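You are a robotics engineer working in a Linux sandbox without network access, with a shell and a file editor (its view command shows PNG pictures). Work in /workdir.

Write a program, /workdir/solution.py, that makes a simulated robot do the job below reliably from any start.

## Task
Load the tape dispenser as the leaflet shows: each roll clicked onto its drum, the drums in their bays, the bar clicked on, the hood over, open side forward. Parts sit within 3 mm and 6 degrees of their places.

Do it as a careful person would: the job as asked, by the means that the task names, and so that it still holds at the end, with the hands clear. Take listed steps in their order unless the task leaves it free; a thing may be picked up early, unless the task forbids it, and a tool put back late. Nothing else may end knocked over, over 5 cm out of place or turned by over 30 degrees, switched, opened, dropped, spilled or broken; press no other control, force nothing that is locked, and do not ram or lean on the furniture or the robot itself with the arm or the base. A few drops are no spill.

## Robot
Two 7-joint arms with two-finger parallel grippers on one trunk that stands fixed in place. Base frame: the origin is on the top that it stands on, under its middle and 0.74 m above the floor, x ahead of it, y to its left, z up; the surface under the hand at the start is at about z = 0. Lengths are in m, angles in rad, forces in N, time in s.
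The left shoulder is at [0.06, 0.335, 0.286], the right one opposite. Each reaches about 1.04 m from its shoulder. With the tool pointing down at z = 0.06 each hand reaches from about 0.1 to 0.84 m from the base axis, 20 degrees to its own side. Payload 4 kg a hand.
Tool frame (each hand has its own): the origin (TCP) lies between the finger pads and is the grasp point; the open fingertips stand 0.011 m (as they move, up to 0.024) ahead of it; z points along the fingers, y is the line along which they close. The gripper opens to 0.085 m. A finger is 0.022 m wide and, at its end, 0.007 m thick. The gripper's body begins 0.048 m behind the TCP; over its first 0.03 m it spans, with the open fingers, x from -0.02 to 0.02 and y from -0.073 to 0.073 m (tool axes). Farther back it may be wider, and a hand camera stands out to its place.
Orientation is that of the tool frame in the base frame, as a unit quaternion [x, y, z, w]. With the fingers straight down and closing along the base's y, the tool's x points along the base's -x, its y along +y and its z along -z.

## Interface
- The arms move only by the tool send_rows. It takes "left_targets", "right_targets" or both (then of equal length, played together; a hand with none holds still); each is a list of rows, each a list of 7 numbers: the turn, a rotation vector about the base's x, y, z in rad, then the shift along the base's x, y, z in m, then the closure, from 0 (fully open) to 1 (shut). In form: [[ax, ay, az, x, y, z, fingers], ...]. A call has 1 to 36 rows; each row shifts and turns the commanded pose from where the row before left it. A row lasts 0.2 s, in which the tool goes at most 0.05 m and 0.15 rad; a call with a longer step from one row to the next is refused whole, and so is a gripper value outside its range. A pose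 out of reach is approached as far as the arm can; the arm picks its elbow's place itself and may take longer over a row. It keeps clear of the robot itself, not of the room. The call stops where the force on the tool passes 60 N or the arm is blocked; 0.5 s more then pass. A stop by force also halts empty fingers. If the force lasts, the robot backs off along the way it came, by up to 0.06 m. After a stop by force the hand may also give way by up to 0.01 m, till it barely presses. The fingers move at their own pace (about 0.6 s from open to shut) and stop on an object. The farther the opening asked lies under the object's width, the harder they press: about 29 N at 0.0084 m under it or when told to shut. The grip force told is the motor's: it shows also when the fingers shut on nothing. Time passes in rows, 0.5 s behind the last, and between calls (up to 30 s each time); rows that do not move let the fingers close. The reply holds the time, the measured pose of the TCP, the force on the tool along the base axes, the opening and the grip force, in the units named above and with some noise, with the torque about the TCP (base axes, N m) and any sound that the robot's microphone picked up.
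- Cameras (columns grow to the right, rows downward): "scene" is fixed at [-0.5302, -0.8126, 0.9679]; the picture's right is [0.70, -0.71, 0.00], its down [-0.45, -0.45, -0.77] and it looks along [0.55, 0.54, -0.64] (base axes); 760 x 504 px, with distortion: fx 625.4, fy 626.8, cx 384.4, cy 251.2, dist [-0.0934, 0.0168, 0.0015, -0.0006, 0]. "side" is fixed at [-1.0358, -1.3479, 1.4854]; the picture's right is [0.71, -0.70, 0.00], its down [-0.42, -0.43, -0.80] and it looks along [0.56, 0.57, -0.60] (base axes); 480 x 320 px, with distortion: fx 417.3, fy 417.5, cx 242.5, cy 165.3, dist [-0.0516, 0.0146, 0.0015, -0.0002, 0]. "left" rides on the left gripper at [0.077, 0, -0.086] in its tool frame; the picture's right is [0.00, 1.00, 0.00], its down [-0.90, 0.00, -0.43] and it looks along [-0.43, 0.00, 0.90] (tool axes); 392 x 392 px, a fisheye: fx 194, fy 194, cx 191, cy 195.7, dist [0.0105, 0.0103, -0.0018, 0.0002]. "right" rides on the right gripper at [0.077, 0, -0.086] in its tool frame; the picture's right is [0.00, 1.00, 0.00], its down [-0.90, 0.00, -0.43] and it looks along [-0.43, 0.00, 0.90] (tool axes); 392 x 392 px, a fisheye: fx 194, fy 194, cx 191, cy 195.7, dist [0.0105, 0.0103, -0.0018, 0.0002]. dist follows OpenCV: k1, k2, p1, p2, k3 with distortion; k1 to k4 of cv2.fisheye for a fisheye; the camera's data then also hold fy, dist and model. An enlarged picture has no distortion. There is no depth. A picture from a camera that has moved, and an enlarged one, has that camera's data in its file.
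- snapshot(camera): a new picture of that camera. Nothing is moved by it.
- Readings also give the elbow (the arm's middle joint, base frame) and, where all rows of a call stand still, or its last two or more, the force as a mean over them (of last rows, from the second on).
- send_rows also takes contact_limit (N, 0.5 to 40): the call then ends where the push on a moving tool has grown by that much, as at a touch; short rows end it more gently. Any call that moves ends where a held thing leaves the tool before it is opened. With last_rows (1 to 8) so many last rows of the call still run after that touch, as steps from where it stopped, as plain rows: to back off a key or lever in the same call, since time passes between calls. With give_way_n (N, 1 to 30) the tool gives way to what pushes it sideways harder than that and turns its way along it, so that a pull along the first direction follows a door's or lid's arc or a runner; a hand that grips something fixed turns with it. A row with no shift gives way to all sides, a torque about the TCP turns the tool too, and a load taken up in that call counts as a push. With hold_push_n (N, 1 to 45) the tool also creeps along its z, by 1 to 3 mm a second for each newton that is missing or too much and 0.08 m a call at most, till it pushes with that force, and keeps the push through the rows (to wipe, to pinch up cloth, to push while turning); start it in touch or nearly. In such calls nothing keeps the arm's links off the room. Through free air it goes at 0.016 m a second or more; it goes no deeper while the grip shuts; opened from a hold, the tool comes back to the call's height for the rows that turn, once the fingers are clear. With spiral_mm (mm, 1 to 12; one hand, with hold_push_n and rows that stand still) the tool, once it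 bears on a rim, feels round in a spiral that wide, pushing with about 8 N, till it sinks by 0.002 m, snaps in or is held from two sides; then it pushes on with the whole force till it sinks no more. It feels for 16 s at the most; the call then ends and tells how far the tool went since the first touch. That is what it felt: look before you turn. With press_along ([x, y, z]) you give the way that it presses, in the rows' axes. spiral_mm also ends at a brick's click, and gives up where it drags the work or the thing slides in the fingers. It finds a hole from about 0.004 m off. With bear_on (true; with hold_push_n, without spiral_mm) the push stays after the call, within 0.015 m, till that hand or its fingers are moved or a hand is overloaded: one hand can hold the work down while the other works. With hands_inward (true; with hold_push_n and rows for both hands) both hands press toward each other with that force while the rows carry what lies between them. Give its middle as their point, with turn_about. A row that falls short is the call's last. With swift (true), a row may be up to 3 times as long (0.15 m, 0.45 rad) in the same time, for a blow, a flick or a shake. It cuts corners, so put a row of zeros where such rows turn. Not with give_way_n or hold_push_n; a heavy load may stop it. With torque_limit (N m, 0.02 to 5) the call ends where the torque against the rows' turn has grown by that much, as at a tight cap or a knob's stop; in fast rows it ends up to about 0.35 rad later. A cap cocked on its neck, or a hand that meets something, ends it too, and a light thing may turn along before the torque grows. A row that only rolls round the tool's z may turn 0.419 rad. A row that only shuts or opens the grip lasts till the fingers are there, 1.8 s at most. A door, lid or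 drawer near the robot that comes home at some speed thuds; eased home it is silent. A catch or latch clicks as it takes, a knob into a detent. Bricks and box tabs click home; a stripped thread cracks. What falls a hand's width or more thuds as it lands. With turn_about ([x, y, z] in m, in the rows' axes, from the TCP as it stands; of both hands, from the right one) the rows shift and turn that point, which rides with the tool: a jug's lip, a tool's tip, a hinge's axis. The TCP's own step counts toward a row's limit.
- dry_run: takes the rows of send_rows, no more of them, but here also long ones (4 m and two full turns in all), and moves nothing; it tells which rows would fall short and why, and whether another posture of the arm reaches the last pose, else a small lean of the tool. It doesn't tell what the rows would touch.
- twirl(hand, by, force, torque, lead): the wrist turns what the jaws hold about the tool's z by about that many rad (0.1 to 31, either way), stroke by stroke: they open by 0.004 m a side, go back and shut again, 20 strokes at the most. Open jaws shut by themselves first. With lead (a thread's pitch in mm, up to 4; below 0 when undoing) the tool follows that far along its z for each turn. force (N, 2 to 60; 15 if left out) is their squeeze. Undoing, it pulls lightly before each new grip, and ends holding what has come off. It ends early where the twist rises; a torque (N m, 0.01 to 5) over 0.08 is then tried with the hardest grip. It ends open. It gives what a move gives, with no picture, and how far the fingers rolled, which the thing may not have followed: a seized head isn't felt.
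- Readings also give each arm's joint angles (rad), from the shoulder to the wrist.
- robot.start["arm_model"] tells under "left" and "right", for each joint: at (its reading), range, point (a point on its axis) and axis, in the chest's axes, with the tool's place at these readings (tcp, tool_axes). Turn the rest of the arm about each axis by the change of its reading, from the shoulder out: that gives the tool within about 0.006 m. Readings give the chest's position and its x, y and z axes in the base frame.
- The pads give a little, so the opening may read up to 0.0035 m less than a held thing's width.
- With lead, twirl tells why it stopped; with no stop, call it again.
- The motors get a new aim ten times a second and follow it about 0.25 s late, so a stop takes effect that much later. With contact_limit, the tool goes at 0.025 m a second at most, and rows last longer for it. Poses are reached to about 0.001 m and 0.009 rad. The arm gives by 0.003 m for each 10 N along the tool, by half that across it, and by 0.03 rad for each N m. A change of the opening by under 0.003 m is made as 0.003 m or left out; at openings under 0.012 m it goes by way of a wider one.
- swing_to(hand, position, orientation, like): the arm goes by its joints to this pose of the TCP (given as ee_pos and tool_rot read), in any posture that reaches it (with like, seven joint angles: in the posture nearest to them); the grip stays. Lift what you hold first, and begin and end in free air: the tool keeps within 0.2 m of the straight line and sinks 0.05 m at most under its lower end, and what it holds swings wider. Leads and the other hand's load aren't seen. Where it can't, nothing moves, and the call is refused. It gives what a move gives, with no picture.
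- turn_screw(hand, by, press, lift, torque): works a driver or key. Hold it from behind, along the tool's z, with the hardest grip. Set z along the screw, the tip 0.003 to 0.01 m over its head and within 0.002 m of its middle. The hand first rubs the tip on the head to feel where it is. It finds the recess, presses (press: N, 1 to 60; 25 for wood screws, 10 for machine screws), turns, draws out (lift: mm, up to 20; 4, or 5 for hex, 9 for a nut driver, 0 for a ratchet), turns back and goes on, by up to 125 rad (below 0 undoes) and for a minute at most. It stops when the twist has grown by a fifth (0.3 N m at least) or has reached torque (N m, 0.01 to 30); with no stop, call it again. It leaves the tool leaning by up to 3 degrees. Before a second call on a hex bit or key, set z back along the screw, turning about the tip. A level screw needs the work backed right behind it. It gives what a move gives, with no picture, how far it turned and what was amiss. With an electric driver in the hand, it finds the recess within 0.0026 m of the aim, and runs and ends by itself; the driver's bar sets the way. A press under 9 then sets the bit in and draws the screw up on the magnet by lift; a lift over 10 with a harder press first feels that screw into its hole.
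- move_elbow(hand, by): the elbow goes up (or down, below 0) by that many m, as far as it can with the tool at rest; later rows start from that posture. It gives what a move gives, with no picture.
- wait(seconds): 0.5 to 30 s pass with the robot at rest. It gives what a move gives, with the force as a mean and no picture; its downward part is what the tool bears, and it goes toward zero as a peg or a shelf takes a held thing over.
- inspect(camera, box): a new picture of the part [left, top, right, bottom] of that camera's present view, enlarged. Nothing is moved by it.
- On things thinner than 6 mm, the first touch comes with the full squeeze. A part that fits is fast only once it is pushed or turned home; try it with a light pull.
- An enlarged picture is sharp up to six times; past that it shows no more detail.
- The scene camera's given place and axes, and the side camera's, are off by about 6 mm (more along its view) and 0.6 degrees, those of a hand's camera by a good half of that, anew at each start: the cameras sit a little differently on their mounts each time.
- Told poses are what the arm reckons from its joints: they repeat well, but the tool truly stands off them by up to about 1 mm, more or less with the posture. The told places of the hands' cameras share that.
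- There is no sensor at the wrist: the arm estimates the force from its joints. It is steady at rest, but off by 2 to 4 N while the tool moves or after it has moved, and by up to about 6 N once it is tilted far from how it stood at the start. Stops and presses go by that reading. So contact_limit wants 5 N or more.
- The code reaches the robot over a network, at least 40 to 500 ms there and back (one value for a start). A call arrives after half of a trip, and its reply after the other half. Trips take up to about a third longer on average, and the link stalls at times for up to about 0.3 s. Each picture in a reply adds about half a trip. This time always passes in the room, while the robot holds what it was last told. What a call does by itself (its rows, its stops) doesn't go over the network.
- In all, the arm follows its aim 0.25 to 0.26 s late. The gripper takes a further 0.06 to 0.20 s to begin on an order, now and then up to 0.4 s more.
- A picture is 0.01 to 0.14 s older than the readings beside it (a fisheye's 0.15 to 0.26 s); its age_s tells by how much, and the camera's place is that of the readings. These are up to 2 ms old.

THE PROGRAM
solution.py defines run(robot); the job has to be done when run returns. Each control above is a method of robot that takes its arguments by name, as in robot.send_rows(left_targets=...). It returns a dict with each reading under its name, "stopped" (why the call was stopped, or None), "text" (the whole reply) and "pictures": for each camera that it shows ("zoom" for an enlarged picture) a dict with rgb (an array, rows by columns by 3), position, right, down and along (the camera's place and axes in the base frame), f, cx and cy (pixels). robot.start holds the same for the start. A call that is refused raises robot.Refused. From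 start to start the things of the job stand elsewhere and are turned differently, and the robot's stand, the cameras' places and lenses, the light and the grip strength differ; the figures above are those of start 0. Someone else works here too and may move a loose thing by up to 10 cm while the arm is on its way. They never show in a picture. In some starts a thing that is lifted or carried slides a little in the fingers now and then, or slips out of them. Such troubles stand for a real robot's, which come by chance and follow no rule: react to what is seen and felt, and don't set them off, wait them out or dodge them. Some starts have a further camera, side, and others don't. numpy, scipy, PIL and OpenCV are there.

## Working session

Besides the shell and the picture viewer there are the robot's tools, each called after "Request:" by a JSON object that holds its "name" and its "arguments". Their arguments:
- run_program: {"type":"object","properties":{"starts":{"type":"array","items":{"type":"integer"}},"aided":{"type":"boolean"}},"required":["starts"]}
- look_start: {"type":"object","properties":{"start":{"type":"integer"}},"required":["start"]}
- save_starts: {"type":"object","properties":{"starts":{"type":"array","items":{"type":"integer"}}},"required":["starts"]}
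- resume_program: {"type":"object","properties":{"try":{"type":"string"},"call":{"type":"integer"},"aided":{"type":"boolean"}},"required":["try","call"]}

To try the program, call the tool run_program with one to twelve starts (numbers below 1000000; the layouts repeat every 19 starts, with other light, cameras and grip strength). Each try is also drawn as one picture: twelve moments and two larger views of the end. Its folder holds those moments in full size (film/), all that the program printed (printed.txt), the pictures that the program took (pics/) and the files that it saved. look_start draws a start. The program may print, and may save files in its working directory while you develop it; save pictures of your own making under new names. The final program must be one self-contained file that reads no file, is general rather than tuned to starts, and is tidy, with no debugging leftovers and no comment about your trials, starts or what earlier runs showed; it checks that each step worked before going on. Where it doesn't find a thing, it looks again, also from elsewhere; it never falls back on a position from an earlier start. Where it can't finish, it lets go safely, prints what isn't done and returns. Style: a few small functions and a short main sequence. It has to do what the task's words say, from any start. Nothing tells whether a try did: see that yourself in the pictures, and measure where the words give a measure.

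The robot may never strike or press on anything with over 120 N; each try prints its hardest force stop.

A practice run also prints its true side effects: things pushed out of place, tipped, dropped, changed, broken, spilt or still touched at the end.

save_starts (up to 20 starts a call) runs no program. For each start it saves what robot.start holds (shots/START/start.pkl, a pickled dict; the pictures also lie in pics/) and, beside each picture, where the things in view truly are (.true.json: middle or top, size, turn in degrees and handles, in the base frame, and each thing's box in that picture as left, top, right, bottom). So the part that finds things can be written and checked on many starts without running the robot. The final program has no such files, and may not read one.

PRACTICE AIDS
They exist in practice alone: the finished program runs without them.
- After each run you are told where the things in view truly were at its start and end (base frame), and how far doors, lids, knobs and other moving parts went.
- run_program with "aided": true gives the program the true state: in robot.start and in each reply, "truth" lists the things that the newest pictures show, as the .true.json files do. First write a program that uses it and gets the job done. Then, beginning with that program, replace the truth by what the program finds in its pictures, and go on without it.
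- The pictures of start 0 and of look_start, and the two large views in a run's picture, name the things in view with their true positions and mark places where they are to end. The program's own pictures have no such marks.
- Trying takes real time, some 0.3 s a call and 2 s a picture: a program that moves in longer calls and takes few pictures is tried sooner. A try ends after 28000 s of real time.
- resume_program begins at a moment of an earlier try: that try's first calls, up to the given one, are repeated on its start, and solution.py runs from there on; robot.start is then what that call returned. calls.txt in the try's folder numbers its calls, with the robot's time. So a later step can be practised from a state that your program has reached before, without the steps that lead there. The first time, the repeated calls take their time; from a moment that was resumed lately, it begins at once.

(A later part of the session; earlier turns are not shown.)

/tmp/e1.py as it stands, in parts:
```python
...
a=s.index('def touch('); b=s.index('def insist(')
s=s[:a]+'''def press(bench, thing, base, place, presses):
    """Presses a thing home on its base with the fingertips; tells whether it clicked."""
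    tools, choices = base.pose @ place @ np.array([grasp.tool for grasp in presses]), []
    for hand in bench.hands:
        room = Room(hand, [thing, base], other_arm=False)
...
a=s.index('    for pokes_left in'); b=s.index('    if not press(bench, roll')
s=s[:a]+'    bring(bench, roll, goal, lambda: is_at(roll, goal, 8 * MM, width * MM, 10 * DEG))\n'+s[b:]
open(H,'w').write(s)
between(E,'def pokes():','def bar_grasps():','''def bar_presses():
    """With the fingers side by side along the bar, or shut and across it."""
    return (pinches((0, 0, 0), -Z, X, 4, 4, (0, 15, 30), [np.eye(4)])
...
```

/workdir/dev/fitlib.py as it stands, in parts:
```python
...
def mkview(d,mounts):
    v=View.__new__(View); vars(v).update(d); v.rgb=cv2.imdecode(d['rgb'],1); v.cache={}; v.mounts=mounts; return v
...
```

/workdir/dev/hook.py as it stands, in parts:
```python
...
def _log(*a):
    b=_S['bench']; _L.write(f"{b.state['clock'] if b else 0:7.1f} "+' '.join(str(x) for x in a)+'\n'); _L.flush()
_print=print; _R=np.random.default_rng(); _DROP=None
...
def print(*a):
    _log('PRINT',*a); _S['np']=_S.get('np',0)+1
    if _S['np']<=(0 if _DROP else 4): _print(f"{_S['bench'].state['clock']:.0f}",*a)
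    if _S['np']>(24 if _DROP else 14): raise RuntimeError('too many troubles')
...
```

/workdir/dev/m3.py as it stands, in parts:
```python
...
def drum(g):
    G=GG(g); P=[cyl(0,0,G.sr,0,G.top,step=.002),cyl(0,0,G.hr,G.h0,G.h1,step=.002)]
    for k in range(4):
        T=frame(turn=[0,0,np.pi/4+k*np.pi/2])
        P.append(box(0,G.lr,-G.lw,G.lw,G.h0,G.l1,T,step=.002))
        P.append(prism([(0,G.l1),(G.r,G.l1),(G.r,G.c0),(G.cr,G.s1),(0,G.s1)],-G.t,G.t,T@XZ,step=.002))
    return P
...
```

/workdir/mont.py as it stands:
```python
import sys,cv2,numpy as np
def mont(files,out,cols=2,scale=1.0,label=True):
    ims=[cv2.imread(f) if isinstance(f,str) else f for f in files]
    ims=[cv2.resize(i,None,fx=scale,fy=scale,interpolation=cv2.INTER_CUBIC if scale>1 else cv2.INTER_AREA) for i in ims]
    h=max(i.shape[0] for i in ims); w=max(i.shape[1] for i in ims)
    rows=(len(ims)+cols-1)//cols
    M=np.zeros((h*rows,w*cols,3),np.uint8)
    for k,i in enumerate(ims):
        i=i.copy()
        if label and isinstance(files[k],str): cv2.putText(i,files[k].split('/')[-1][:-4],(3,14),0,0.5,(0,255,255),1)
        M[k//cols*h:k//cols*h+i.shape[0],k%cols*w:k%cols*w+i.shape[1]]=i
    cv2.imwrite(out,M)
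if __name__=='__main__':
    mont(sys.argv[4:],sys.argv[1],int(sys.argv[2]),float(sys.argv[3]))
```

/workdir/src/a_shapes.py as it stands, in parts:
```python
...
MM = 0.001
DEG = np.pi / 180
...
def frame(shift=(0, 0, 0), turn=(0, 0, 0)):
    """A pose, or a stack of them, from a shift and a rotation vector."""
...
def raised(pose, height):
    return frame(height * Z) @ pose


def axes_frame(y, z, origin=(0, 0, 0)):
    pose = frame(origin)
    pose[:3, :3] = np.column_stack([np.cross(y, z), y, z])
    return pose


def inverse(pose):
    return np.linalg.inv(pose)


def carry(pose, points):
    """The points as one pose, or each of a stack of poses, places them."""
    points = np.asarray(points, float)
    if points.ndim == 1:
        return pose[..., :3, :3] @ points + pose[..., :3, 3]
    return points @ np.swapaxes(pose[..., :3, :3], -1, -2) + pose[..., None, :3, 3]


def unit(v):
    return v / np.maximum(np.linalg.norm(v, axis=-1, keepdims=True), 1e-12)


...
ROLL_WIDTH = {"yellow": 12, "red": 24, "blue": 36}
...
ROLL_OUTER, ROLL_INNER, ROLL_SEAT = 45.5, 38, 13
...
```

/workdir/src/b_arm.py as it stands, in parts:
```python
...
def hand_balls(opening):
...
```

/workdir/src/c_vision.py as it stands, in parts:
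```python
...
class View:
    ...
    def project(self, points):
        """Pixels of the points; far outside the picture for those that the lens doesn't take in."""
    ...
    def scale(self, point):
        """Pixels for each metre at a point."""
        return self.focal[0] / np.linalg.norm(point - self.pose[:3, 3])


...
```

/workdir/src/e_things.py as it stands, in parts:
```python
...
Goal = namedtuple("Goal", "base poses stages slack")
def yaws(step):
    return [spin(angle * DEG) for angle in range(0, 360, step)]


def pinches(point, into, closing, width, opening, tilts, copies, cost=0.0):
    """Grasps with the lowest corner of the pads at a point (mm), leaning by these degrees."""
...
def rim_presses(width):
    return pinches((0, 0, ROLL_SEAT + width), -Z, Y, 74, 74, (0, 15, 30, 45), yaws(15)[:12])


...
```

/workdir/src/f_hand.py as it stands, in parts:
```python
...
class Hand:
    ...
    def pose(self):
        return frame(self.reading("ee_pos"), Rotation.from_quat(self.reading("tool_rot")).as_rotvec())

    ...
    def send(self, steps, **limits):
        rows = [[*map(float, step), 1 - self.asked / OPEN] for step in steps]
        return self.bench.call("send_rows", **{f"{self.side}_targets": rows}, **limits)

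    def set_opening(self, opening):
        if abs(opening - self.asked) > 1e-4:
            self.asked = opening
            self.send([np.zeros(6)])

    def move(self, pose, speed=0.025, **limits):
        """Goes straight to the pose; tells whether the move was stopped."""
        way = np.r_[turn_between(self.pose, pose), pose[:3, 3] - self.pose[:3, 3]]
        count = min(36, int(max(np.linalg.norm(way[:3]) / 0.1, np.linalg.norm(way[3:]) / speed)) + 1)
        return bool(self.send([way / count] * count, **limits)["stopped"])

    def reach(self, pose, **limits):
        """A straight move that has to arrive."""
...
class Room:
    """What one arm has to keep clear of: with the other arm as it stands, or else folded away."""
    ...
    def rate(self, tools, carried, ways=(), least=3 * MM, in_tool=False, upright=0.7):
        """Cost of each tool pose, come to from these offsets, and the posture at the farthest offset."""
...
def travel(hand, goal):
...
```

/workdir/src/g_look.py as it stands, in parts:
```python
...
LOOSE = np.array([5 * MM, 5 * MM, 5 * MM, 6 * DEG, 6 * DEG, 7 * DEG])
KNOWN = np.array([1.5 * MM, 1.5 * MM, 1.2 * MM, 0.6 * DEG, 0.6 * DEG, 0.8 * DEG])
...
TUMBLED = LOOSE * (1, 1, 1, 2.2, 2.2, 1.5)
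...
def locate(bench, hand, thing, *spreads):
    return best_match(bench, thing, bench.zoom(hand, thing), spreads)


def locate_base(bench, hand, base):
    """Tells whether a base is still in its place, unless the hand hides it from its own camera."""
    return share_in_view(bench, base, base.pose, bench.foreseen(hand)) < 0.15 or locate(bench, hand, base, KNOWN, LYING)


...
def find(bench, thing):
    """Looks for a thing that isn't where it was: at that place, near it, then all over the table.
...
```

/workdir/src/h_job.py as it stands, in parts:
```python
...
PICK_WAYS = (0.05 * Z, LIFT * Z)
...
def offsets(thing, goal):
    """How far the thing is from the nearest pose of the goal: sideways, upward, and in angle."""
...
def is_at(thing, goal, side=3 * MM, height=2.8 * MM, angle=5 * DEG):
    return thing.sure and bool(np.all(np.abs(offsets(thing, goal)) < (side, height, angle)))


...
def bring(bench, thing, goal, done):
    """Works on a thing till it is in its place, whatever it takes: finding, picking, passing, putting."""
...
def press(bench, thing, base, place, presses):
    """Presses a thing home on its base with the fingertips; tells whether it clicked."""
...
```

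```bash
cd /workdir; python3 dev/rollstat.py 025 026 027 | grep -v '^ *12' | cut -c1-90
```

```text
025_start13
    24r 2deg sq2.2 mis0.7 z-0 xy0.6 9.1/4.3 -> dz-15.3 1.0deg
    36l 0deg sq2.7 mis1.5 z1 xy0.4 9.1/3.9 -> dz-3.4 8.0deg <<<
025_start14
    24r 0deg sq1.7 mis1.0 z-1 xy0.2 9.2/3.4 -> dz-14.3 0.6deg
    36l 1deg sq1.8 mis1.3 z-1 xy0.3 None -> dz-27.0 0.1deg
025_start16
    24l 0deg sq0.6 mis0.9 z-1 xy0.6 None -> dz-4.4 14.7deg <<<
    24 TROUBLE
025_start17
    24r 15deg sq1.1 mis0.2 z4 xy0.8 8.7/20.2 -> dz-13.9 0.4deg
    36 TROUBLE
    36r 0deg sq2.7 mis0.8 z1 xy0.8 9.3/5.1 -> dz-25.8 0.3deg
026_start15
    24l 0deg sq2.1 mis0.8 z-0 xy0.2 9.2/4.3 -> dz-15.0 0.4deg
    36r 0deg sq3.1 mis1.4 z1 xy0.7 8.7/3.5 -> dz-1.9 11.1deg <<<
026_start18
026_start21
    24l 15deg sq1.5 mis1.5 z1 xy0.4 9.1/1.8 -> dz-14.0 0.3deg
    36l 0deg sq2.1 mis1.1 z3 xy0.6 8.4/23.4 -> dz-27.1 0.2deg
026_start23
    24l 30deg sq1.7 mis1.4 z-0 xy1.0 9.7/2.2 -> dz-14.0 0.2deg
    36l 0deg sq2.3 mis1.1 z0 xy0.2 9.1/3.2 -> dz-2.9 7.8deg <<<
026_start25
    24l 0deg sq1.7 mis1.1 z-1 xy0.1 9.2/3.5 -> dz-14.1 0.3deg
    36r 30deg sq1.8 mis1.7 z-1 xy0.4 10.0/1.2 -> dz-27.2 0.1deg
026_start27
    24l 0deg sq0.7 mis0.8 z-1 xy0.4 8.7/0.9 -> dz-14.6 0.5deg
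    36r 30deg sq2.4 mis1.5 z-0 xy1.2 10.3/3.8 -> dz-27.1 0.1deg
027_start18
    24l 30deg sq2.1 mis0.2 z2 xy0.8 9.9/2.4 -> dz-15.0 0.2deg
    36r 15deg sq1.0 mis0.9 z-1 xy0.2 9.5/1.1 -> dz-27.8 0.4deg
027_start20
    24r 1deg sq2.7 mis1.1 z-1 xy0.8 8.7/4.1 -> dz-15.8 0.2deg
    36l 1deg sq2.3 mis0.9 z0 xy0.8 8.7/2.4 -> dz-3.6 16.5deg <<<
027_start22
    24l 0deg sq3.2 mis1.4 z-1 xy0.6 9.1/3.6 -> dz-16.1 0.5deg
    36r 30deg sq1.3 mis1.1 z0 xy0.4 10.8/1.3 -> dz-27.7 0.0deg
027_start24
    24r 0deg sq2.0 mis1.4 z-0 xy0.8 9.2/4.0 -> dz-14.2 0.2deg
    36r 30deg sq3.3 mis2.2 z0 xy1.5 10.8/4.1 -> dz-26.4 0.1deg
027_start26
    24l 0deg sq2.2 mis0.3 z-0 xy0.6 9.3/3.5 -> dz-16.0 0.1deg
    36r 0deg sq2.5 mis1.4 z1 xy0.3 8.4/2.7 -> dz-5.8 18.3deg <<<
    36r 30deg sq2.3 mis0.8 z0 xy0.5 9.9/2.7 -> dz-25.7 0.5deg
027_start30
    24l 0deg sq2.6 mis1.3 z-0 xy0.5 9.2/5.0 -> dz-14.7 0.3deg
    36l 0deg sq1.3 mis1.2 z-0 xy0.7 8.8/1.2 -> dz-26.5 0.2deg
```

```bash
cd /workdir; cat dev/fitlib.py | head -40; cat > dev/highside.py <<'EOF'
import glob,re,sys,pickle,numpy as np
np.set_printoptions(suppress=True,precision=1,linewidth=150)
def load(p):
    f=open(p,'rb'); o=[]
    while True:
        try: o.append(pickle.load(f))
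        except EOFError: return o
for d in sorted(sum([glob.glob('/workdir/runs/'+p+'_*') for p in sys.argv[1:]],[])):
    L=open(d+'/log.txt').read().split('\n'); fits=None
    for i,l in enumerate(L):
        m=re.search(r' put (\d+) mm roll (\w+)',l)
        if not m: continue
        held=[];after=[];drum=[];sunk=0
        for k in L[i+1:i+60]:
            if '-> sink' in k: sunk+=1
            n=re.search(r'fit#(\d+)',k)
            if n and 'roll' in k: (after if sunk>=2 else held).append(int(n.group(1)))
            if n and 'drum' in k: drum.append(int(n.group(1)))
            if 'PRINT' in k: break
            if 'offsets' in k:
                if float(k.split()[-1])>4 and after:
                    fits=fits or {f['n']:f for f in load(d+'/fits.pkl')}
                    h=fits[held[-1]]; a=max((fits[n] for n in after),key=lambda f:f['share']); dr=fits[drum[-1]]
                    piv=h['pivot']; w=int(m.group(1))/2000
                    c=a['pose'][:3,3]+a['pose'][:3,2]*w
                    ax=a['pose'][:3,2]*np.sign(a['pose'][2,2]); high=-ax[:2]/np.linalg.norm(ax[:2])
                    g=(piv[:3,3]-dr['pose'][:3,3])[:2]; r=np.linalg.norm(g); g/=r
                    ang=np.degrees(np.arctan2(np.cross(g,high),g@high))
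                    sp=np.degrees(np.arctan2(np.cross(dr['pose'][:2,0],high),dr['pose'][:2,0]@high))%90
                    gp=np.degrees(np.arctan2(np.cross(dr['pose'][:2,0],g),dr['pose'][:2,0]@g))%90
                    print(d.split('/')[-1],m.group(1),k.split()[-2:],f'high side {ang:.0f} from finger; {sp:.0f} from spoke; finger {gp:.0f} from spoke r {r*1000:.1f}; centre z {(c[2]-dr["pose"][2,3])*1000:.1f}')
                break
EOF
python3 dev/highside.py 025 026 027 029 2>&1 | grep -v Warn
```

```text
import pickle,glob,sys,numpy as np,cv2
exec(''.join(open(f).read() for f in sorted(glob.glob('/workdir/src/*.py'))))
np.set_printoptions(suppress=True,linewidth=200,precision=2)
def stream(p):
    if not __import__("os").path.exists(p): return []
    out=[]
    with open(p,'rb') as f:
        while True:
            try: out.append(pickle.load(f))
            except EOFError: return out
def mkview(d,mounts):
    v=View.__new__(View); vars(v).update(d); v.rgb=cv2.imdecode(d['rgb'],1); v.cache={}; v.mounts=mounts; return v
def fits(run): return stream(glob.glob(f'/workdir/runs/{run}*')[0]+'/fits.pkl')
def stretch(rgb,s=1.5):
    im=cv2.resize(rgb[:,:,::-1],None,fx=s,fy=s,interpolation=cv2.INTER_CUBIC).astype(np.float32)
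    g=cv2.GaussianBlur(im,(0,0),40); return (128+2.5*(im-g)).clip(0,255).astype(np.uint8)
  ang=np.degrees(np.arctan2(np.cross(g,high),g@high))
  sp=np.degrees(np.arctan2(np.cross(dr['pose'][:2,0],high),dr['pose'][:2,0]@high))%90
  gp=np.degrees(np.arctan2(np.cross(dr['pose'][:2,0],g),dr['pose'][:2,0]@g))%90
025_start13 36 ['-3.4', '8.0'] high side -91 from finger; 46 from spoke; finger 47 from spoke r 39.9; centre z 54.6
025_start14 12 ['1.7', '10.0'] high side 101 from finger; 60 from spoke; finger 49 from spoke r 41.7; centre z 23.4
025_start16 24 ['-4.4', '14.7'] high side -144 from finger; 83 from spoke; finger 47 from spoke r 42.4; centre z 35.6
026_start15 36 ['-1.9', '11.1'] high side -91 from finger; 45 from spoke; finger 46 from spoke r 40.3; centre z 56.1
026_start23 36 ['-2.9', '7.8'] high side 90 from finger; 43 from spoke; finger 43 from spoke r 41.4; centre z 55.1
027_start20 36 ['-3.6', '16.5'] high side -100 from finger; 36 from spoke; finger 46 from spoke r 40.3; centre z 54.4
027_start26 36 ['-5.8', '18.3'] high side -98 from finger; 38 from spoke; finger 46 from spoke r 40.5; centre z 52.2
029_start32 24 ['5.4', '20.3'] high side 89 from finger; 47 from spoke; finger 49 from spoke r 40.9; centre z 36.5
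029_start32 36 ['14.6', '17.8'] high side -95 from finger; 41 from spoke; finger 46 from spoke r 39.9; centre z 54.6
029_start33 36 ['16.0', '9.5'] high side -167 from finger; 57 from spoke; finger 44 from spoke r 41.6; centre z 56.0
029_start36 36 ['16.8', '9.4'] high side 120 from finger; 74 from spoke; finger 44 from spoke r 40.9; centre z 56.6
029_start45 24 ['6.7', '15.9'] high side 92 from finger; 46 from spoke; finger 44 from spoke r 41.1; centre z 37.4
029_start45 24 ['8.8', '11.3'] high side 170 from finger; 41 from spoke; finger 50 from spoke r 40.3; centre z 39.8
029_start45 24 ['5.6', '19.6'] high side -101 from finger; 35 from spoke; finger 46 from spoke r 40.8; centre z 36.6
029_start45 24 ['6.9', '10.6'] high side -134 from finger; 6 from spoke; finger 50 from spoke r 38.6; centre z 37.9
```

```bash
cd /workdir; python3 dev/rollstat.py '01[0-9]' '02[0-4]' 2>&1 | grep -v '^ *12' | awk '/start/{d=$1;next}{print $0, d}' | sort -k1.5,1.6 -k2,2n | cut -c1-100 | grep -v TROUBLE | sort -s -k1.1,1.2b
```

```text
    24l 0deg sq2.0 mis0.5 z-1 xy0.8 9.3/3.7 -> dz-15.0 0.3deg 022_start2
    24l 0deg sq2.5 mis0.7 z-0 xy0.6 9.1/4.9 -> dz-15.9 0.4deg 023_start7
    24l 0deg sq2.6 mis1.2 z-0 xy1.0 9.2/3.9 -> dz-14.6 0.5deg 022_start3
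    24l 0deg sq3.8 mis1.1 z1 xy0.4 9.2/5.6 -> dz-3.2 17.8deg <<< 023_start8
    24r 0deg sq mis0.4 z4 xy0.9 None -> dz-4.9 17.1deg <<< 016_start0
    24r 0deg sq2.0 mis0.2 z-0 xy1.0 None -> dz-13.7 0.5deg 020_start0
    24r 0deg sq2.5 mis1.3 z-0 xy0.6 9.4/3.9 -> dz-14.0 0.2deg 022_start5
    24r 1deg sq2.6 mis2.0 z0 xy1.0 9.2/4.9 -> dz-2.4 14.7deg <<< 022_start1
    24r 14deg sq0.7 mis0.7 z-1 xy0.7 9.7/0.7 -> dz-15.4 0.6deg 022_start1
    24r 14deg sq17.2 mis1.8 z2 xy0.7 8.4/17.6 -> dz-3.8 14.4deg <<< 022_start1
    24l 15deg sq mis0.3 z1 xy0.1 None -> dz-8.4 20.6deg <<< 016_start0
    24l 15deg sq mis0.5 z-0 xy0.8 None -> dz-7.1 10.8deg <<< 016_start0
    24l 15deg sq0.9 mis1.0 z1 xy1.2 8.8/17.4 -> dz-3.0 11.5deg <<< 023_start8
    24l 15deg sq1.1 mis0.5 z-0 xy1.0 9.2/21.6 -> dz-15.3 0.3deg 023_start9
    24l 15deg sq1.3 mis2.0 z-1 xy0.2 9.3/1.3 -> dz-15.6 0.1deg 023_start11
    24r 15deg sq2.0 mis0.6 z-0 xy0.8 9.2/1.9 -> dz-15.2 0.3deg 023_start10
    24l 29deg sq3.3 mis2.6 z0 xy0.6 10.0/3.7 -> dz-14.3 0.1deg 022_start4
    24l 30deg sq19.7 mis6.9 z3 xy0.4 8.5/19.6 -> dz-3.8 20.3deg <<< 023_start9
    24l 30deg sq2.9 mis2.0 z0 xy0.6 10.1/4.3 -> dz-14.4 0.3deg 023_start12
    36l 0deg sq1.7 mis0.5 z3 xy0.5 8.4/21.8 -> dz-26.6 0.6deg 023_start12
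    36l 0deg sq2.0 mis1.1 z3 xy0.8 8.4/21.2 -> dz-26.7 0.1deg 023_start10
    36l 0deg sq2.0 mis1.7 z0 xy0.0 9.2/3.1 -> dz-27.4 0.0deg 022_start1
    36l 0deg sq2.4 mis0.7 z1 xy0.1 None -> dz-26.5 0.4deg 020_start0
    36l 0deg sq3.0 mis1.1 z1 xy1.0 9.3/4.8 -> dz-26.8 0.1deg 023_start11
    36l 0deg sq3.1 mis1.5 z1 xy0.9 9.2/5.6 -> dz-25.5 0.4deg 022_start4
    36r 0deg sq2.4 mis1.1 z0 xy0.0 9.1/3.5 -> dz-28.7 0.4deg 023_start7
    36l 1deg sq1.1 mis1.0 z3 xy0.6 8.4/20.9 -> dz-27.4 0.3deg 022_start2
    36l 15deg sq1.8 mis1.1 z-0 xy0.4 9.5/6.2 -> dz-25.5 0.4deg 023_start9
    36r 30deg sq1.5 mis1.7 z1 xy0.6 10.7/2.1 -> dz-27.3 0.2deg 022_start3
    36r 30deg sq1.9 mis1.8 z-1 xy0.1 9.7/1.0 -> dz-27.0 0.0deg 022_start5
```

```bash
cd /workdir; r=runs/029_start45; python3 mont.py /tmp/m.png 3 0.9 $r/f075.jpg $r/f076.jpg $r/f079.jpg $r/f112.jpg $r/f105.jpg $r/f096.jpg
```

```text
(no output)
```

View /tmp/m.png

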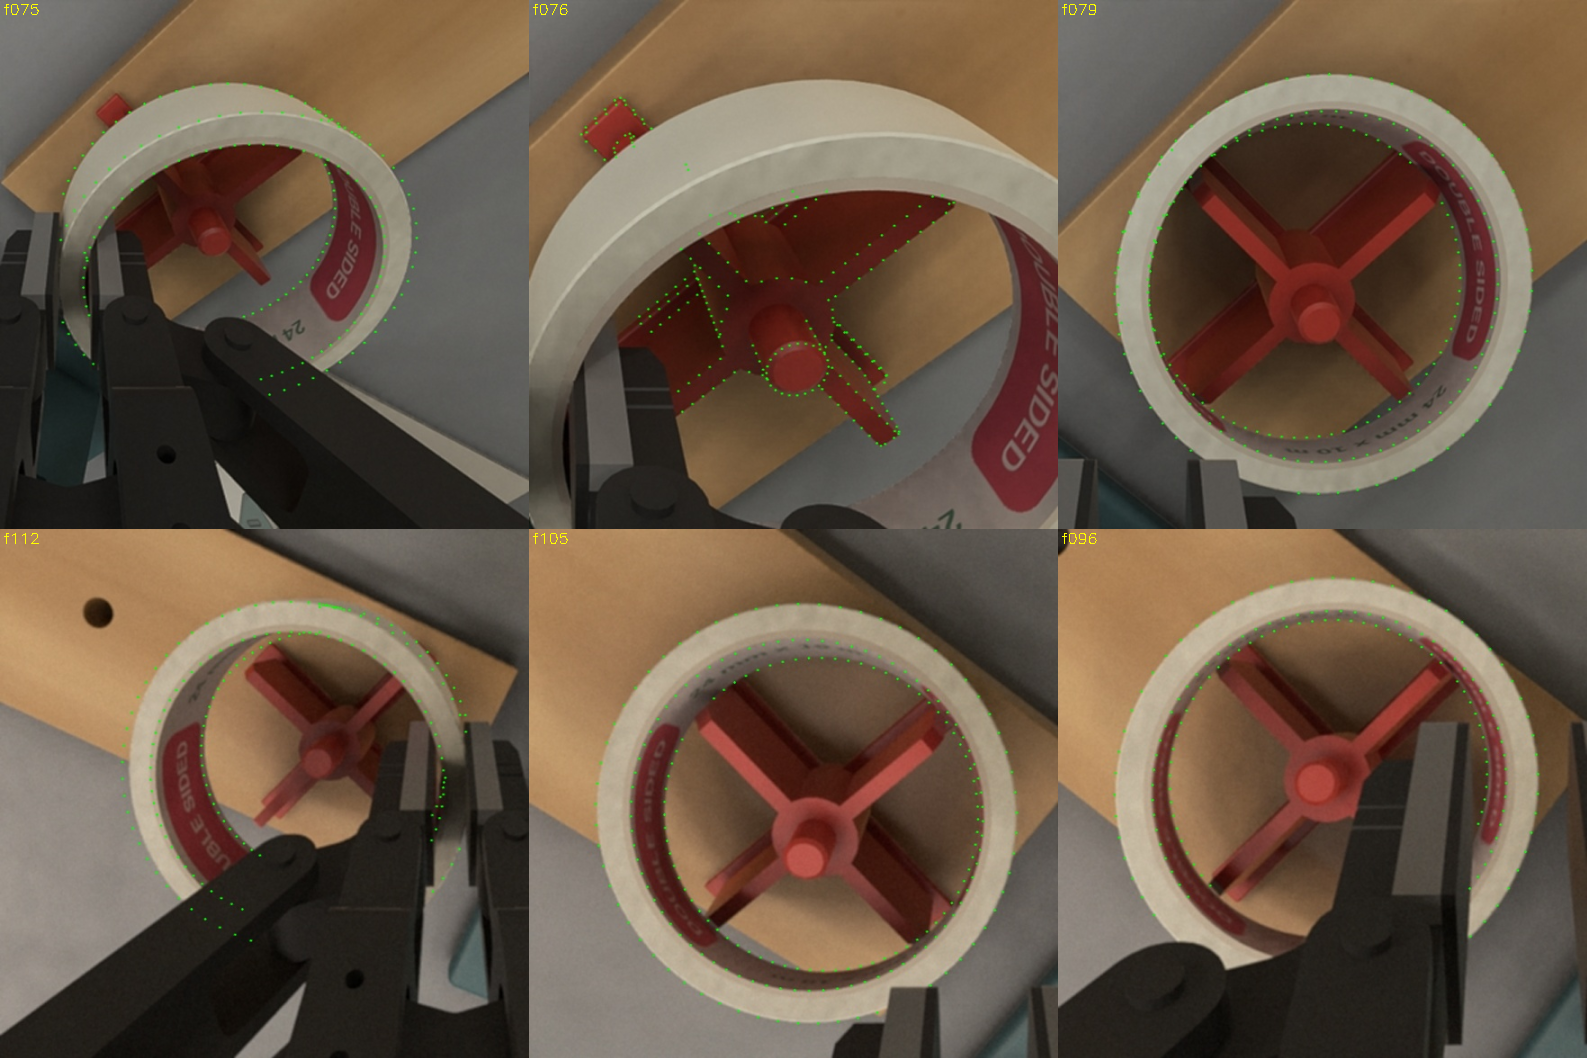

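```bash
cd /workdir; cat > /tmp/v.py <<'EOF'
exec(open('/workdir/dev/fitlib.py').read())
ims=[]
for run in ('029_start45','029_start33','029_start36','029_start39','029_start35','029_start32'):
    for f in fits(run):
        if f['name'] in('blue drum','red drum') and f['share']>.7:
            v=mkview(f['views'][-1],f['mounts']); c=carry(f['pose'],[0,0,.03]); r=v.pose[:3,3]-c
            ims.append((unit(r)[2]+np.linalg.norm(r),v,f))
ims.sort(key=lambda x:x[0])
out=[]
for _,v,f in ims[:6]:
    p=v.project(carry(f['pose'],np.array([[0,0,.03]])))[0]; s=v.scale(f['pose'][:3,3])*.05
    M=np.array([[260/s,0,260-p[0]*260/s],[0,260/s,260-p[1]*260/s]])
    im=cv2.warpAffine(v.rgb[:,:,::-1],M,(520,520),flags=cv2.INTER_CUBIC); out.append((255*(im/255.)**.6).astype(np.uint8))
cv2.imwrite('/tmp/m.png',np.vstack([np.hstack(out[:3]),np.hstack(out[3:6])]))
EOF
python3 /tmp/v.py
```

```text
(no output)
```

View /tmp/m.png

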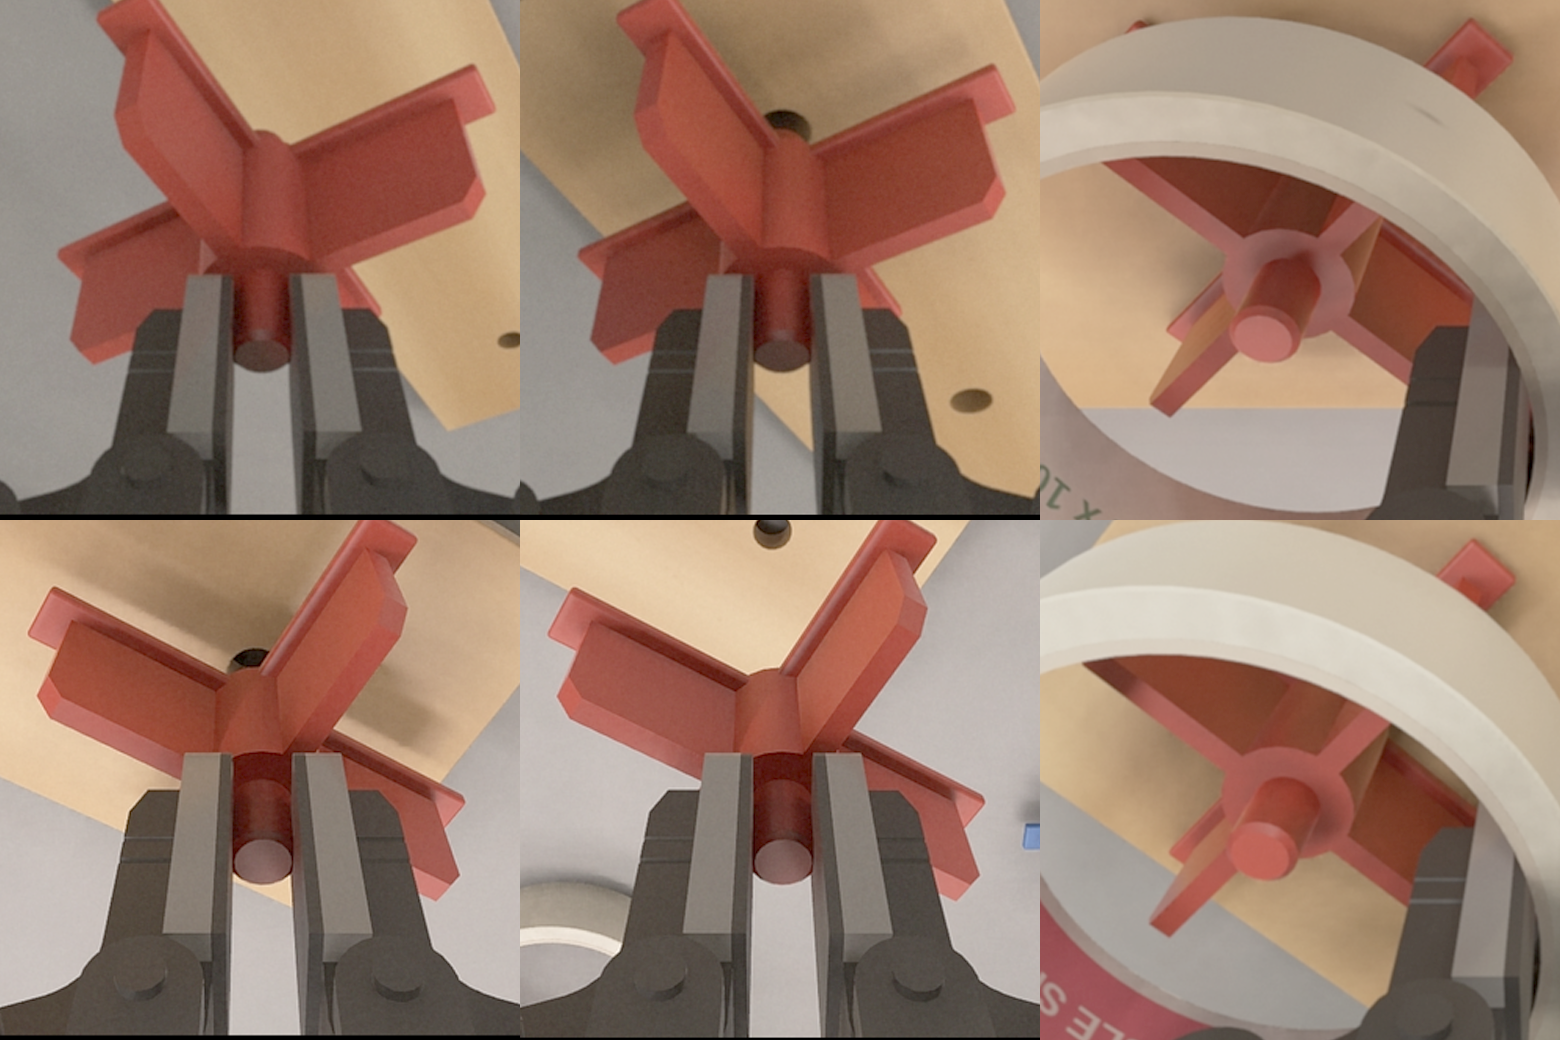

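```bash
cd /workdir; cat dev/res.py; grep -n 'pick 24 mm\|pick 36 mm\|put .* drum' runs/029_start3[2356]/log.txt runs/029_start39/log.txt | cut -c1-80; git -C /workdir status 2>&1 | head -1; grep -n "places = \[frame((ROLL_SEAT" -A2 runs/027_start20/solution.py
```

```text
"""res.py RUN CLOCK BODYFILE: builds solution.py that goes on from the first call of RUN ending at or after CLOCK"""
import sys,pickle,base64,glob,os,numpy as np
run,clock,body=sys.argv[1],float(sys.argv[2]),sys.argv[3]
d=glob.glob(f'/workdir/runs/{run}*')[0]
def stream(p):
    out=[]
    with open(p,'rb') as f:
        while True:
            try: out.append(pickle.load(f))
            except EOFError: return out
calls=[l.split() for l in open(d+'/calls.txt')]
n,t=next((int(c[0]),float(c[1])) for c in calls if float(c[1])>=clock-0.051)
if os.path.exists(d+'/state.pkl'):
    S=stream(d+'/state.pkl'); start=S[0]; st=next((s for s in S[1:] if s['clock']>=t-0.12),S[-1])
    later=[s for s in S[1:] if s['clock']<t-0.12]
    if later: st['hands']=[(a[0],*b[1:]) for a,b in zip(later[-1]['hands'],st['hands'])]
else:
    start=pickle.load(open('/workdir/shots/0/start.pkl','rb')); start['pictures']={c:{**p,'rgb':p['rgb'].shape} for c,p in start['pictures'].items()}
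    F=stream(d+'/fits.pkl')[57]
    st=dict(things={k:(p,p is not None) for k,p in F['things'].items()},mounts=F['mounts'],floor=0.125,hands=[(0.03,None,None,0),(0.0303,None,None,0)])
src=''.join(open(f).read() for f in sorted(glob.glob('/workdir/src/*.py')))+open('/workdir/dev/hook.py').read()
src+=f"""
import base64
_start,_st=_pk.loads(base64.b64decode({base64.b64encode(pickle.dumps((start,st)))!r}))
{open(body).read()}
def _run(robot):
    now=dict(robot.start)
    for p in _start['pictures'].values(): p['rgb']=np.zeros(p['rgb'],np.uint8)
    robot.start=_start; b=Bench(robot); b.state.update(now); b.floor=_st['floor']; b.mounts.update(_st['mounts']); _S['bench']=b
    for n,(p,s) in _st['things'].items(): b.things[n].pose,b.things[n].sure=p,s
    for h,(a,l,g,w) in zip(b.hands,_st['hands']): h.asked,h.load,h.grip,h.width=a,l and b.things[l],g,w
    body(b)
"""
open('/workdir/solution.py','w').write(src); print(os.path.basename(d),'call',n,'at',t)
runs/029_start32/log.txt:232:  376.2 put loaded yellow drum right
runs/029_start32/log.txt:259:  426.1 put red drum left
runs/029_start32/log.txt:277:  447.4 pick 24 mm roll
runs/029_start32/log.txt:302:  498.5 pick 24 mm roll
runs/029_start32/log.txt:351:  594.5 put loaded red drum right
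runs/029_start32/log.txt:378:  631.1 pick 36 mm roll
runs/029_start32/log.txt:404:  688.9 pick 36 mm roll
runs/029_start32/log.txt:456:  791.1 put loaded blue drum right
runs/029_start33/log.txt:176:  309.5 put loaded yellow drum right
runs/029_start33/log.txt:197:  348.5 pick 24 mm roll
runs/029_start33/log.txt:247:  466.1 put loaded red drum right
runs/029_start33/log.txt:279:  523.4 put blue drum right
runs/029_start33/log.txt:296:  552.4 pick 36 mm roll
runs/029_start33/log.txt:377:  753.0 put loaded blue drum right
runs/029_start35/log.txt:176:  289.1 put loaded yellow drum left
runs/029_start35/log.txt:198:  325.7 pick 24 mm roll
runs/029_start35/log.txt:243:  436.4 put loaded red drum left
runs/029_start35/log.txt:276:  493.6 put blue drum left
runs/029_start35/log.txt:293:  517.4 pick 36 mm roll
runs/029_start35/log.txt:339:  620.6 put loaded blue drum left
runs/029_start36/log.txt:132:  203.0 put yellow drum left
runs/029_start36/log.txt:196:  328.1 put loaded yellow drum right
runs/029_start36/log.txt:216:  361.6 pick 24 mm roll
runs/029_start36/log.txt:270:  487.2 put loaded red drum right
runs/029_start36/log.txt:295:  518.8 pick 36 mm roll
runs/029_start36/log.txt:348:  645.0 put loaded blue drum right
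runs/029_start39/log.txt:172:  282.4 put loaded yellow drum right
runs/029_start39/log.txt:199:  329.7 put red drum left
runs/029_start39/log.txt:216:  352.1 pick 24 mm roll
runs/029_start39/log.txt:268:  456.7 put loaded red drum left
runs/029_start39/log.txt:297:  506.9 put blue drum left
runs/029_start39/log.txt:314:  530.2 pick 36 mm roll
runs/029_start39/log.txt:364:  642.7 put loaded blue drum left
bash: line 189: git: command not found
```

```bash
cd /workdir; cat > dev/body.py <<'EOF'
match_pose=_mp
def poke(b,roll,drum):
    axis = inverse(drum.pose)[:3, :3] @ roll.pose[:3, 2]
    outward = unit(axis * (-1, -1, 0) * np.sign(axis[2]))
    height = carry(inverse(drum.pose), roll.centre)[2] + roll.middle[2] + 0.04 * np.linalg.norm(axis[:2])
    place = axes_frame(np.cross(Z, outward), Z, 36 * MM * outward + height * Z)
    presses=pinches((0, 0, 0), -Z, Y, 0, 0, (0, 15, 30, 45), [np.eye(4)], 0.5)
    tools, choices = drum.pose @ place @ np.array([grasp.tool for grasp in presses]), []
    for hand in b.hands:
        cost, joints = Room(hand, [roll, drum], other_arm=False).rate(tools, hand_balls(0), PICK_WAYS)
        cost += [grasp.cost for grasp in presses]
        choices.append((cost.min(), hand, presses[cost.argmin()], joints[cost.argmin()]))
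    cost, hand, grasp, joints = min(choices, key=lambda choice: choice[0])
    hand.set_opening(0); travel(hand, joints); hand.reach(raised(hand.pose, -0.05)); locate_base(b,hand,drum)
    target = drum.pose @ place @ grasp.tool
    hand.reach(raised(target, 0.015)); out=[]
    hand.move(raised(target,-0.01),speed=0.0025,contact_limit=6)
    top=(height-(ROLL_SEAT*MM+2*roll.middle[2]))
    for force in (0,9,13,17,24):
        if force: hand.send([np.zeros(6)] * 5, hold_push_n=force, press_along=[0, 0, -1])
        h=(hand.pose[2,3]-target[2,3]+top)*1000; out.append(f'{force}N:{h:.1f}')
        if h<3: break
    hand.reach(raised(hand.pose, 0.09))
    _log('EXP poke',*out,b.sounds)
    cocked, roll.pose = roll.pose, drum.pose @ frame((ROLL_SEAT + 1) * MM * Z) @ max(roll.twins, key=lambda twin: twin[2, 2] * axis[2])
    roll.sure=locate(b, hand, roll, KNOWN, LOOSE, TUMBLED)
def body(b):
    colour=COL; width=ROLL_WIDTH[colour]
    drum,roll=b.things[colour+' drum'],b.things[f'{width} mm roll']
    for i in range(N):
        depth=DEPTHS[i%len(DEPTHS)]; _S['np']=4
        places=[frame((ROLL_SEAT+width-depth)*MM*Z)@turn@twin for turn in yaws(15) for twin in roll.twins]
        goal=Goal(drum,places,(0.08+width*MM,(7+depth)*MM),4*MM)
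        first=[1]
        def done():
            if first: first.pop(); return False
            return is_at(roll,goal,10*MM,width*MM,30*DEG)
        bring(b,roll,goal,done)
        off=offsets(roll,goal); _log('EXP',depth,f'{off[1]*1000+width-depth:.1f} {off[2]/DEG:.1f}')
        if off[2]>4*DEG:
            poke(b,roll,drum)
            if 'snap' in b.sounds: break
            if not roll.sure: find(b,roll)
            off=offsets(roll,goal); _log('EXP after',f'{off[1]*1000+width-depth:.1f} {off[2]/DEG:.1f}')
            if off[2]>4*DEG: break
COL,N,DEPTHS='red',48,(1,4,7,10)
EOF
python3 dev/res.py 029_start39 352.1 dev/body.py
```

```text
029_start39 call 187 at 352.1
```

Request:
{"name": "resume_program", "arguments": {"try": "029_start39", "call": 187}}

```text
start 39: the program ran to its end; ended at 624 s after 132 calls; force stops 0; side effects: feed roll medium is still touched; picture: runs/030_start39/film.png
truly, at the start (base frame, m): bench tape dispenser middle [0.3, -0.263, 0.042], turned 84.0 degrees; yellow drum middle [0.362, 0.307, 0.023], turned -91.0 degrees; red drum middle [0.43, -0.048, 0.025], turned 6.0 degrees; blue drum middle [0.326, -0.067, 0.031], turned -104.0 degrees; clear dust hood middle [0.294, -0.617, 0.068], turned 15.0 degrees; narrow tape roll middle [0.19, 0.234, 0.006], turned -79.0 degrees; medium tape roll middle [0.156, 0.079, 0.012], turned 23.0 degrees; wide tape roll middle [0.029, -0.207, 0.018], turned 100.0 degrees; tape rest bar middle [0.204, -0.45, 0.006], turned 36.0 degrees; leaflet middle [0.602, -0.129, 0.133], turned -93.0 degrees; loading board middle [0.36, 0.205, 0.007], turned -91.0 degrees
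truly, at the end (base frame, m): bench tape dispenser middle [0.3, -0.263, 0.042], turned 84.0 degrees; yellow drum middle [0.278, -0.321, 0.07], turned -6.0 degrees; red drum middle [0.384, -0.794, 0.27], turned 89.0 degrees; blue drum middle [0.326, -0.067, 0.031], turned -104.0 degrees; clear dust hood middle [0.294, -0.617, 0.068], turned 15.0 degrees; narrow tape roll middle [0.278, -0.321, 0.07], turned 174.0 degrees; medium tape roll middle [0.381, -0.791, 0.277], turned 16.0 degrees; wide tape roll middle [0.029, -0.207, 0.018], turned 100.0 degrees; tape rest bar middle [0.204, -0.45, 0.006], turned 36.0 degrees; leaflet middle [0.602, -0.129, 0.133], turned -93.0 degrees
EXC Missing("the red drum can't be found")
troubles 5
```

```bash
cd /workdir; grep -v 'travel\|study\|judge\|examine\|cands' runs/030_start39/log.txt | cut -c1-150 | head -60
```

```text
  352.1 find red drum
  352.1 pick 24 mm roll
  369.4   hold off [-0.26 -0.45 -0.27] [ 1.24  0.72 -0.03  1.87  0.05  0.55  0.53]
  375.6 put 24 mm roll right
  380.2 locate_load 8.4 1.2
  382.8 sink off [ 0.15  0.22 94.52] [-0.1  -0.24  0.11]
  390.6  -> sink True off [ 0.15  0.42 -2.88] [0.11 0.46 0.11] F [0.1, 0.0, 0.1]
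  390.6 locate_load 8.4 1.8
  393.1 sink off [ 0.79 -0.22  6.01] [ 0.08 -0.26  0.07]
  394.2  -> sink True off [-0.11 -0.12 -0.49] [-0.23  0.23  0.07] F [0.9, 0.0, -0.1]
  395.2   width right 8.4/1.1 -> 13.6/0.0
  398.1   offsets 24 mm roll 1.7 -23.3 0.2
  398.1   offsets 24 mm roll 1.7 -23.3 0.2
  398.1 EXP 1 -0.3 0.2
  398.1 pick 24 mm roll
  410.0   hold off [-0.19 -0.02  0.36] [1.17 0.79 0.04 1.63 0.3  0.84 0.97]
  413.4   width right 8.8/5.7 -> 13.2/0.0
  418.7 put 24 mm roll right
  422.8 locate_load 9.2 1.6
  422.8 PRINT the red drum isn't where it was; trying again
  424.2 find red drum
  623.4 Traceback (most recent call last):
  File "solution.py", line 2023, in run
    try: _run(robot)
         ~~~~^^^^^^^
  File "solution.py", line 2083, in _run
    body(b)
    ~~~~^^^
  File "solution.py", line 2067, in body
    bring(b,roll,goal,done)
    ~~~~~^^^^^^^^^^^^^^^^^^
  File "solution.py", line 1773, in bring
    find(bench, goal.base)
    ~~~~^^^^^^^^^^^^^^^^^^
  File "solution.py", line 1990, in g
    t0=_t.process_time(); r=f(*a,**k); x=after(r,*a,**k)
                            ~^^^^^^^^
  File "solution.py", line 1376, in find
    raise Missing(f"the {thing.name} can't be found")
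<run_path>.Missing: the red drum can't be found

  623.4 END cpu 72.353368984
```

```bash
cd /workdir; grep -n 'offsets .* mm roll' runs/027_start20/log.txt runs/027_start26/log.txt runs/029_start45/log.txt runs/029_start32/log.txt runs/023_start9/log.txt| awk '$NF>10' | cut -c1-100; python3 - <<'EOF'
s=open('/workdir/dev/body.py').read()
s=s[:s.index('def body(b)')].replace('match_pose=_mp\n','')+'''def body(b):
    colour=COL; width=ROLL_WIDTH[colour]
    drum,roll=b.things[colour+' drum'],b.things[f'{width} mm roll']
    goal=Goal(drum,[frame(ROLL_SEAT*MM*Z)@turn@twin for turn in yaws(15) for twin in roll.twins],(),0)
    off=offsets(roll,goal); _log('EXP before',f'{off[1]*1000:.1f} {off[2]/DEG:.1f}')
    poke(b,roll,drum)
    off=offsets(roll,goal); _log('EXP after',roll.sure,f'{off[1]*1000:.1f} {off[2]/DEG:.1f}')
    _log('EXP click',press(b, roll, drum, np.eye(4), rim_presses(width)))
    for l in open('log.txt'):
        if 'EXP' in l: _print(l.strip())
COL='blue'
'''
open('/workdir/dev/body.py','w').write(s)
EOF
```

```text
runs/027_start20/log.txt:421:  786.2   offsets 36 mm roll 5.4 -3.6 16.5
runs/027_start26/log.txt:388:  711.0   offsets 36 mm roll 5.3 -5.8 18.3
runs/027_start26/log.txt:492:  878.7   offsets 36 mm roll 9.2 -6.4 23.9
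runs/029_start45/log.txt:244:  488.7   offsets 24 mm roll 2.6 6.7 15.9
runs/029_start45/log.txt:273:  540.7   offsets 24 mm roll 0.7 6.2 20.1
runs/029_start45/log.txt:299:  608.5   offsets 24 mm roll 1.4 8.8 11.3
runs/029_start45/log.txt:322:  673.3   offsets 24 mm roll 4.7 5.6 19.6
runs/029_start45/log.txt:357:  752.2   offsets 24 mm roll 2.4 6.9 10.6
runs/029_start32/log.txt:301:  498.5   offsets 24 mm roll 1.9 5.4 20.3
runs/029_start32/log.txt:403:  688.9   offsets 36 mm roll 3.7 14.6 17.8
runs/023_start9/log.txt:227:  462.9   offsets 24 mm roll 3.7 -3.8 20.3
```

```bash
cd /workdir; python3 dev/res.py 027_start26 711.0 dev/body.py
```

```text
027_start26 call 394 at 711.0
```

Request:
{"name": "resume_program", "arguments": {"try": "027_start26", "call": 394}}

```text
start 26: the program ran to its end; ended at 749 s after 23 calls; force stops 0; side effects: feed drum wide is still touched; feed roll wide is still touched; picture: runs/031_start26/film.png
truly, at the start (base frame, m): bench tape dispenser middle [0.503, 0.004, 0.042], turned 176.0 degrees; yellow drum middle [0.895, -0.035, 0.023], turned 172.0 degrees; red drum middle [0.783, -0.283, 0.025], turned -163.0 degrees; blue drum middle [0.612, 0.19, 0.031], turned -158.0 degrees; clear dust hood middle [0.181, 0.148, 0.068], turned 117.0 degrees; narrow tape roll middle [0.924, 0.185, 0.006], turned 50.0 degrees; medium tape roll middle [0.736, 0.251, 0.012], turned 100.0 degrees; wide tape roll middle [0.011, 0.123, 0.018], turned -154.0 degrees; tape rest bar middle [0.319, 0.084, 0.006], turned -104.0 degrees; leaflet middle [0.459, -0.248, 0.133], turned -173.0 degrees
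truly, at the end (base frame, m): bench tape dispenser middle [0.503, 0.004, 0.042], turned 176.0 degrees; yellow drum middle [0.562, -0.016, 0.07], turned 86.0 degrees; red drum middle [0.514, -0.013, 0.07], turned 86.0 degrees; blue drum middle [0.693, -0.008, 0.122], turned 164.0 degrees; clear dust hood middle [0.181, 0.148, 0.068], turned 117.0 degrees; narrow tape roll middle [0.562, -0.016, 0.07], turned -94.0 degrees; medium tape roll middle [0.514, -0.013, 0.07], turned -94.0 degrees; wide tape roll middle [0.677, -0.024, 0.119], turned -67.0 degrees; tape rest bar middle [0.319, 0.084, 0.006], turned -104.0 degrees; loading board middle [0.791, -0.022, 0.007], turned 171.0 degrees; leaflet middle [0.459, -0.248, 0.133], turned -173.0 degrees
711.0 EXP before 1.0 0.0
728.6 EXP poke 0N:2.2
728.6 EXP after True 23.1 22.2
749.1 EXP click False
troubles 0
```

```bash
cd /workdir; sed -i "s/^    off=offsets(roll,goal); _log('EXP before'/    hand=min(b.hands,key=lambda h:np.linalg.norm(h.pose[:3,3]-roll.centre)); roll.pose=raised(roll.pose,(ROLL_SEAT+1.5*width-13)*MM-carry(inverse(drum.pose),roll.centre)[2]); locate(b,hand,roll,TUMBLED,TUMBLED); locate(b,hand,roll,TUMBLED)\n&/" dev/body.py; python3 dev/res.py 027_start26 711.0 dev/body.py
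```

```text
027_start26 call 394 at 711.0
```

Request:
{"name": "resume_program", "arguments": {"try": "027_start26", "call": 394}}

```text
start 26: the program ran to its end; ended at 752 s after 27 calls; force stops 0; side effects: none; picture: runs/032_start26/film.png
truly, at the start (base frame, m): bench tape dispenser middle [0.503, 0.004, 0.042], turned 176.0 degrees; yellow drum middle [0.895, -0.035, 0.023], turned 172.0 degrees; red drum middle [0.783, -0.283, 0.025], turned -163.0 degrees; blue drum middle [0.612, 0.19, 0.031], turned -158.0 degrees; clear dust hood middle [0.181, 0.148, 0.068], turned 117.0 degrees; narrow tape roll middle [0.924, 0.185, 0.006], turned 50.0 degrees; medium tape roll middle [0.736, 0.251, 0.012], turned 100.0 degrees; wide tape roll middle [0.011, 0.123, 0.018], turned -154.0 degrees; tape rest bar middle [0.319, 0.084, 0.006], turned -104.0 degrees; leaflet middle [0.459, -0.248, 0.133], turned -173.0 degrees
truly, at the end (base frame, m): bench tape dispenser middle [0.503, 0.004, 0.042], turned 176.0 degrees; yellow drum middle [0.562, -0.016, 0.07], turned 86.0 degrees; red drum middle [0.514, -0.013, 0.07], turned 86.0 degrees; blue drum middle [0.69, -0.027, 0.035], turned -149.0 degrees; clear dust hood middle [0.181, 0.148, 0.068], turned 117.0 degrees; narrow tape roll middle [0.562, -0.016, 0.07], turned -94.0 degrees; medium tape roll middle [0.514, -0.013, 0.07], turned -94.0 degrees; wide tape roll middle [0.704, -0.016, 0.052], turned -52.0 degrees; tape rest bar middle [0.319, 0.084, 0.006], turned -104.0 degrees; loading board middle [0.792, -0.033, 0.007], turned 176.0 degrees; leaflet middle [0.459, -0.248, 0.133], turned -173.0 degrees; sealed tape carton middle [1.03, -0.31, 0.055], turned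 -174.0 degrees
711.0 EXP before 22.2 18.4
734.5 EXP poke 0N:33.3 9N:32.9 13N:32.2 17N:31.9 24N:30.5
734.5 EXP after True 23.1 22.4
752.1 EXP click False
troubles 0
```

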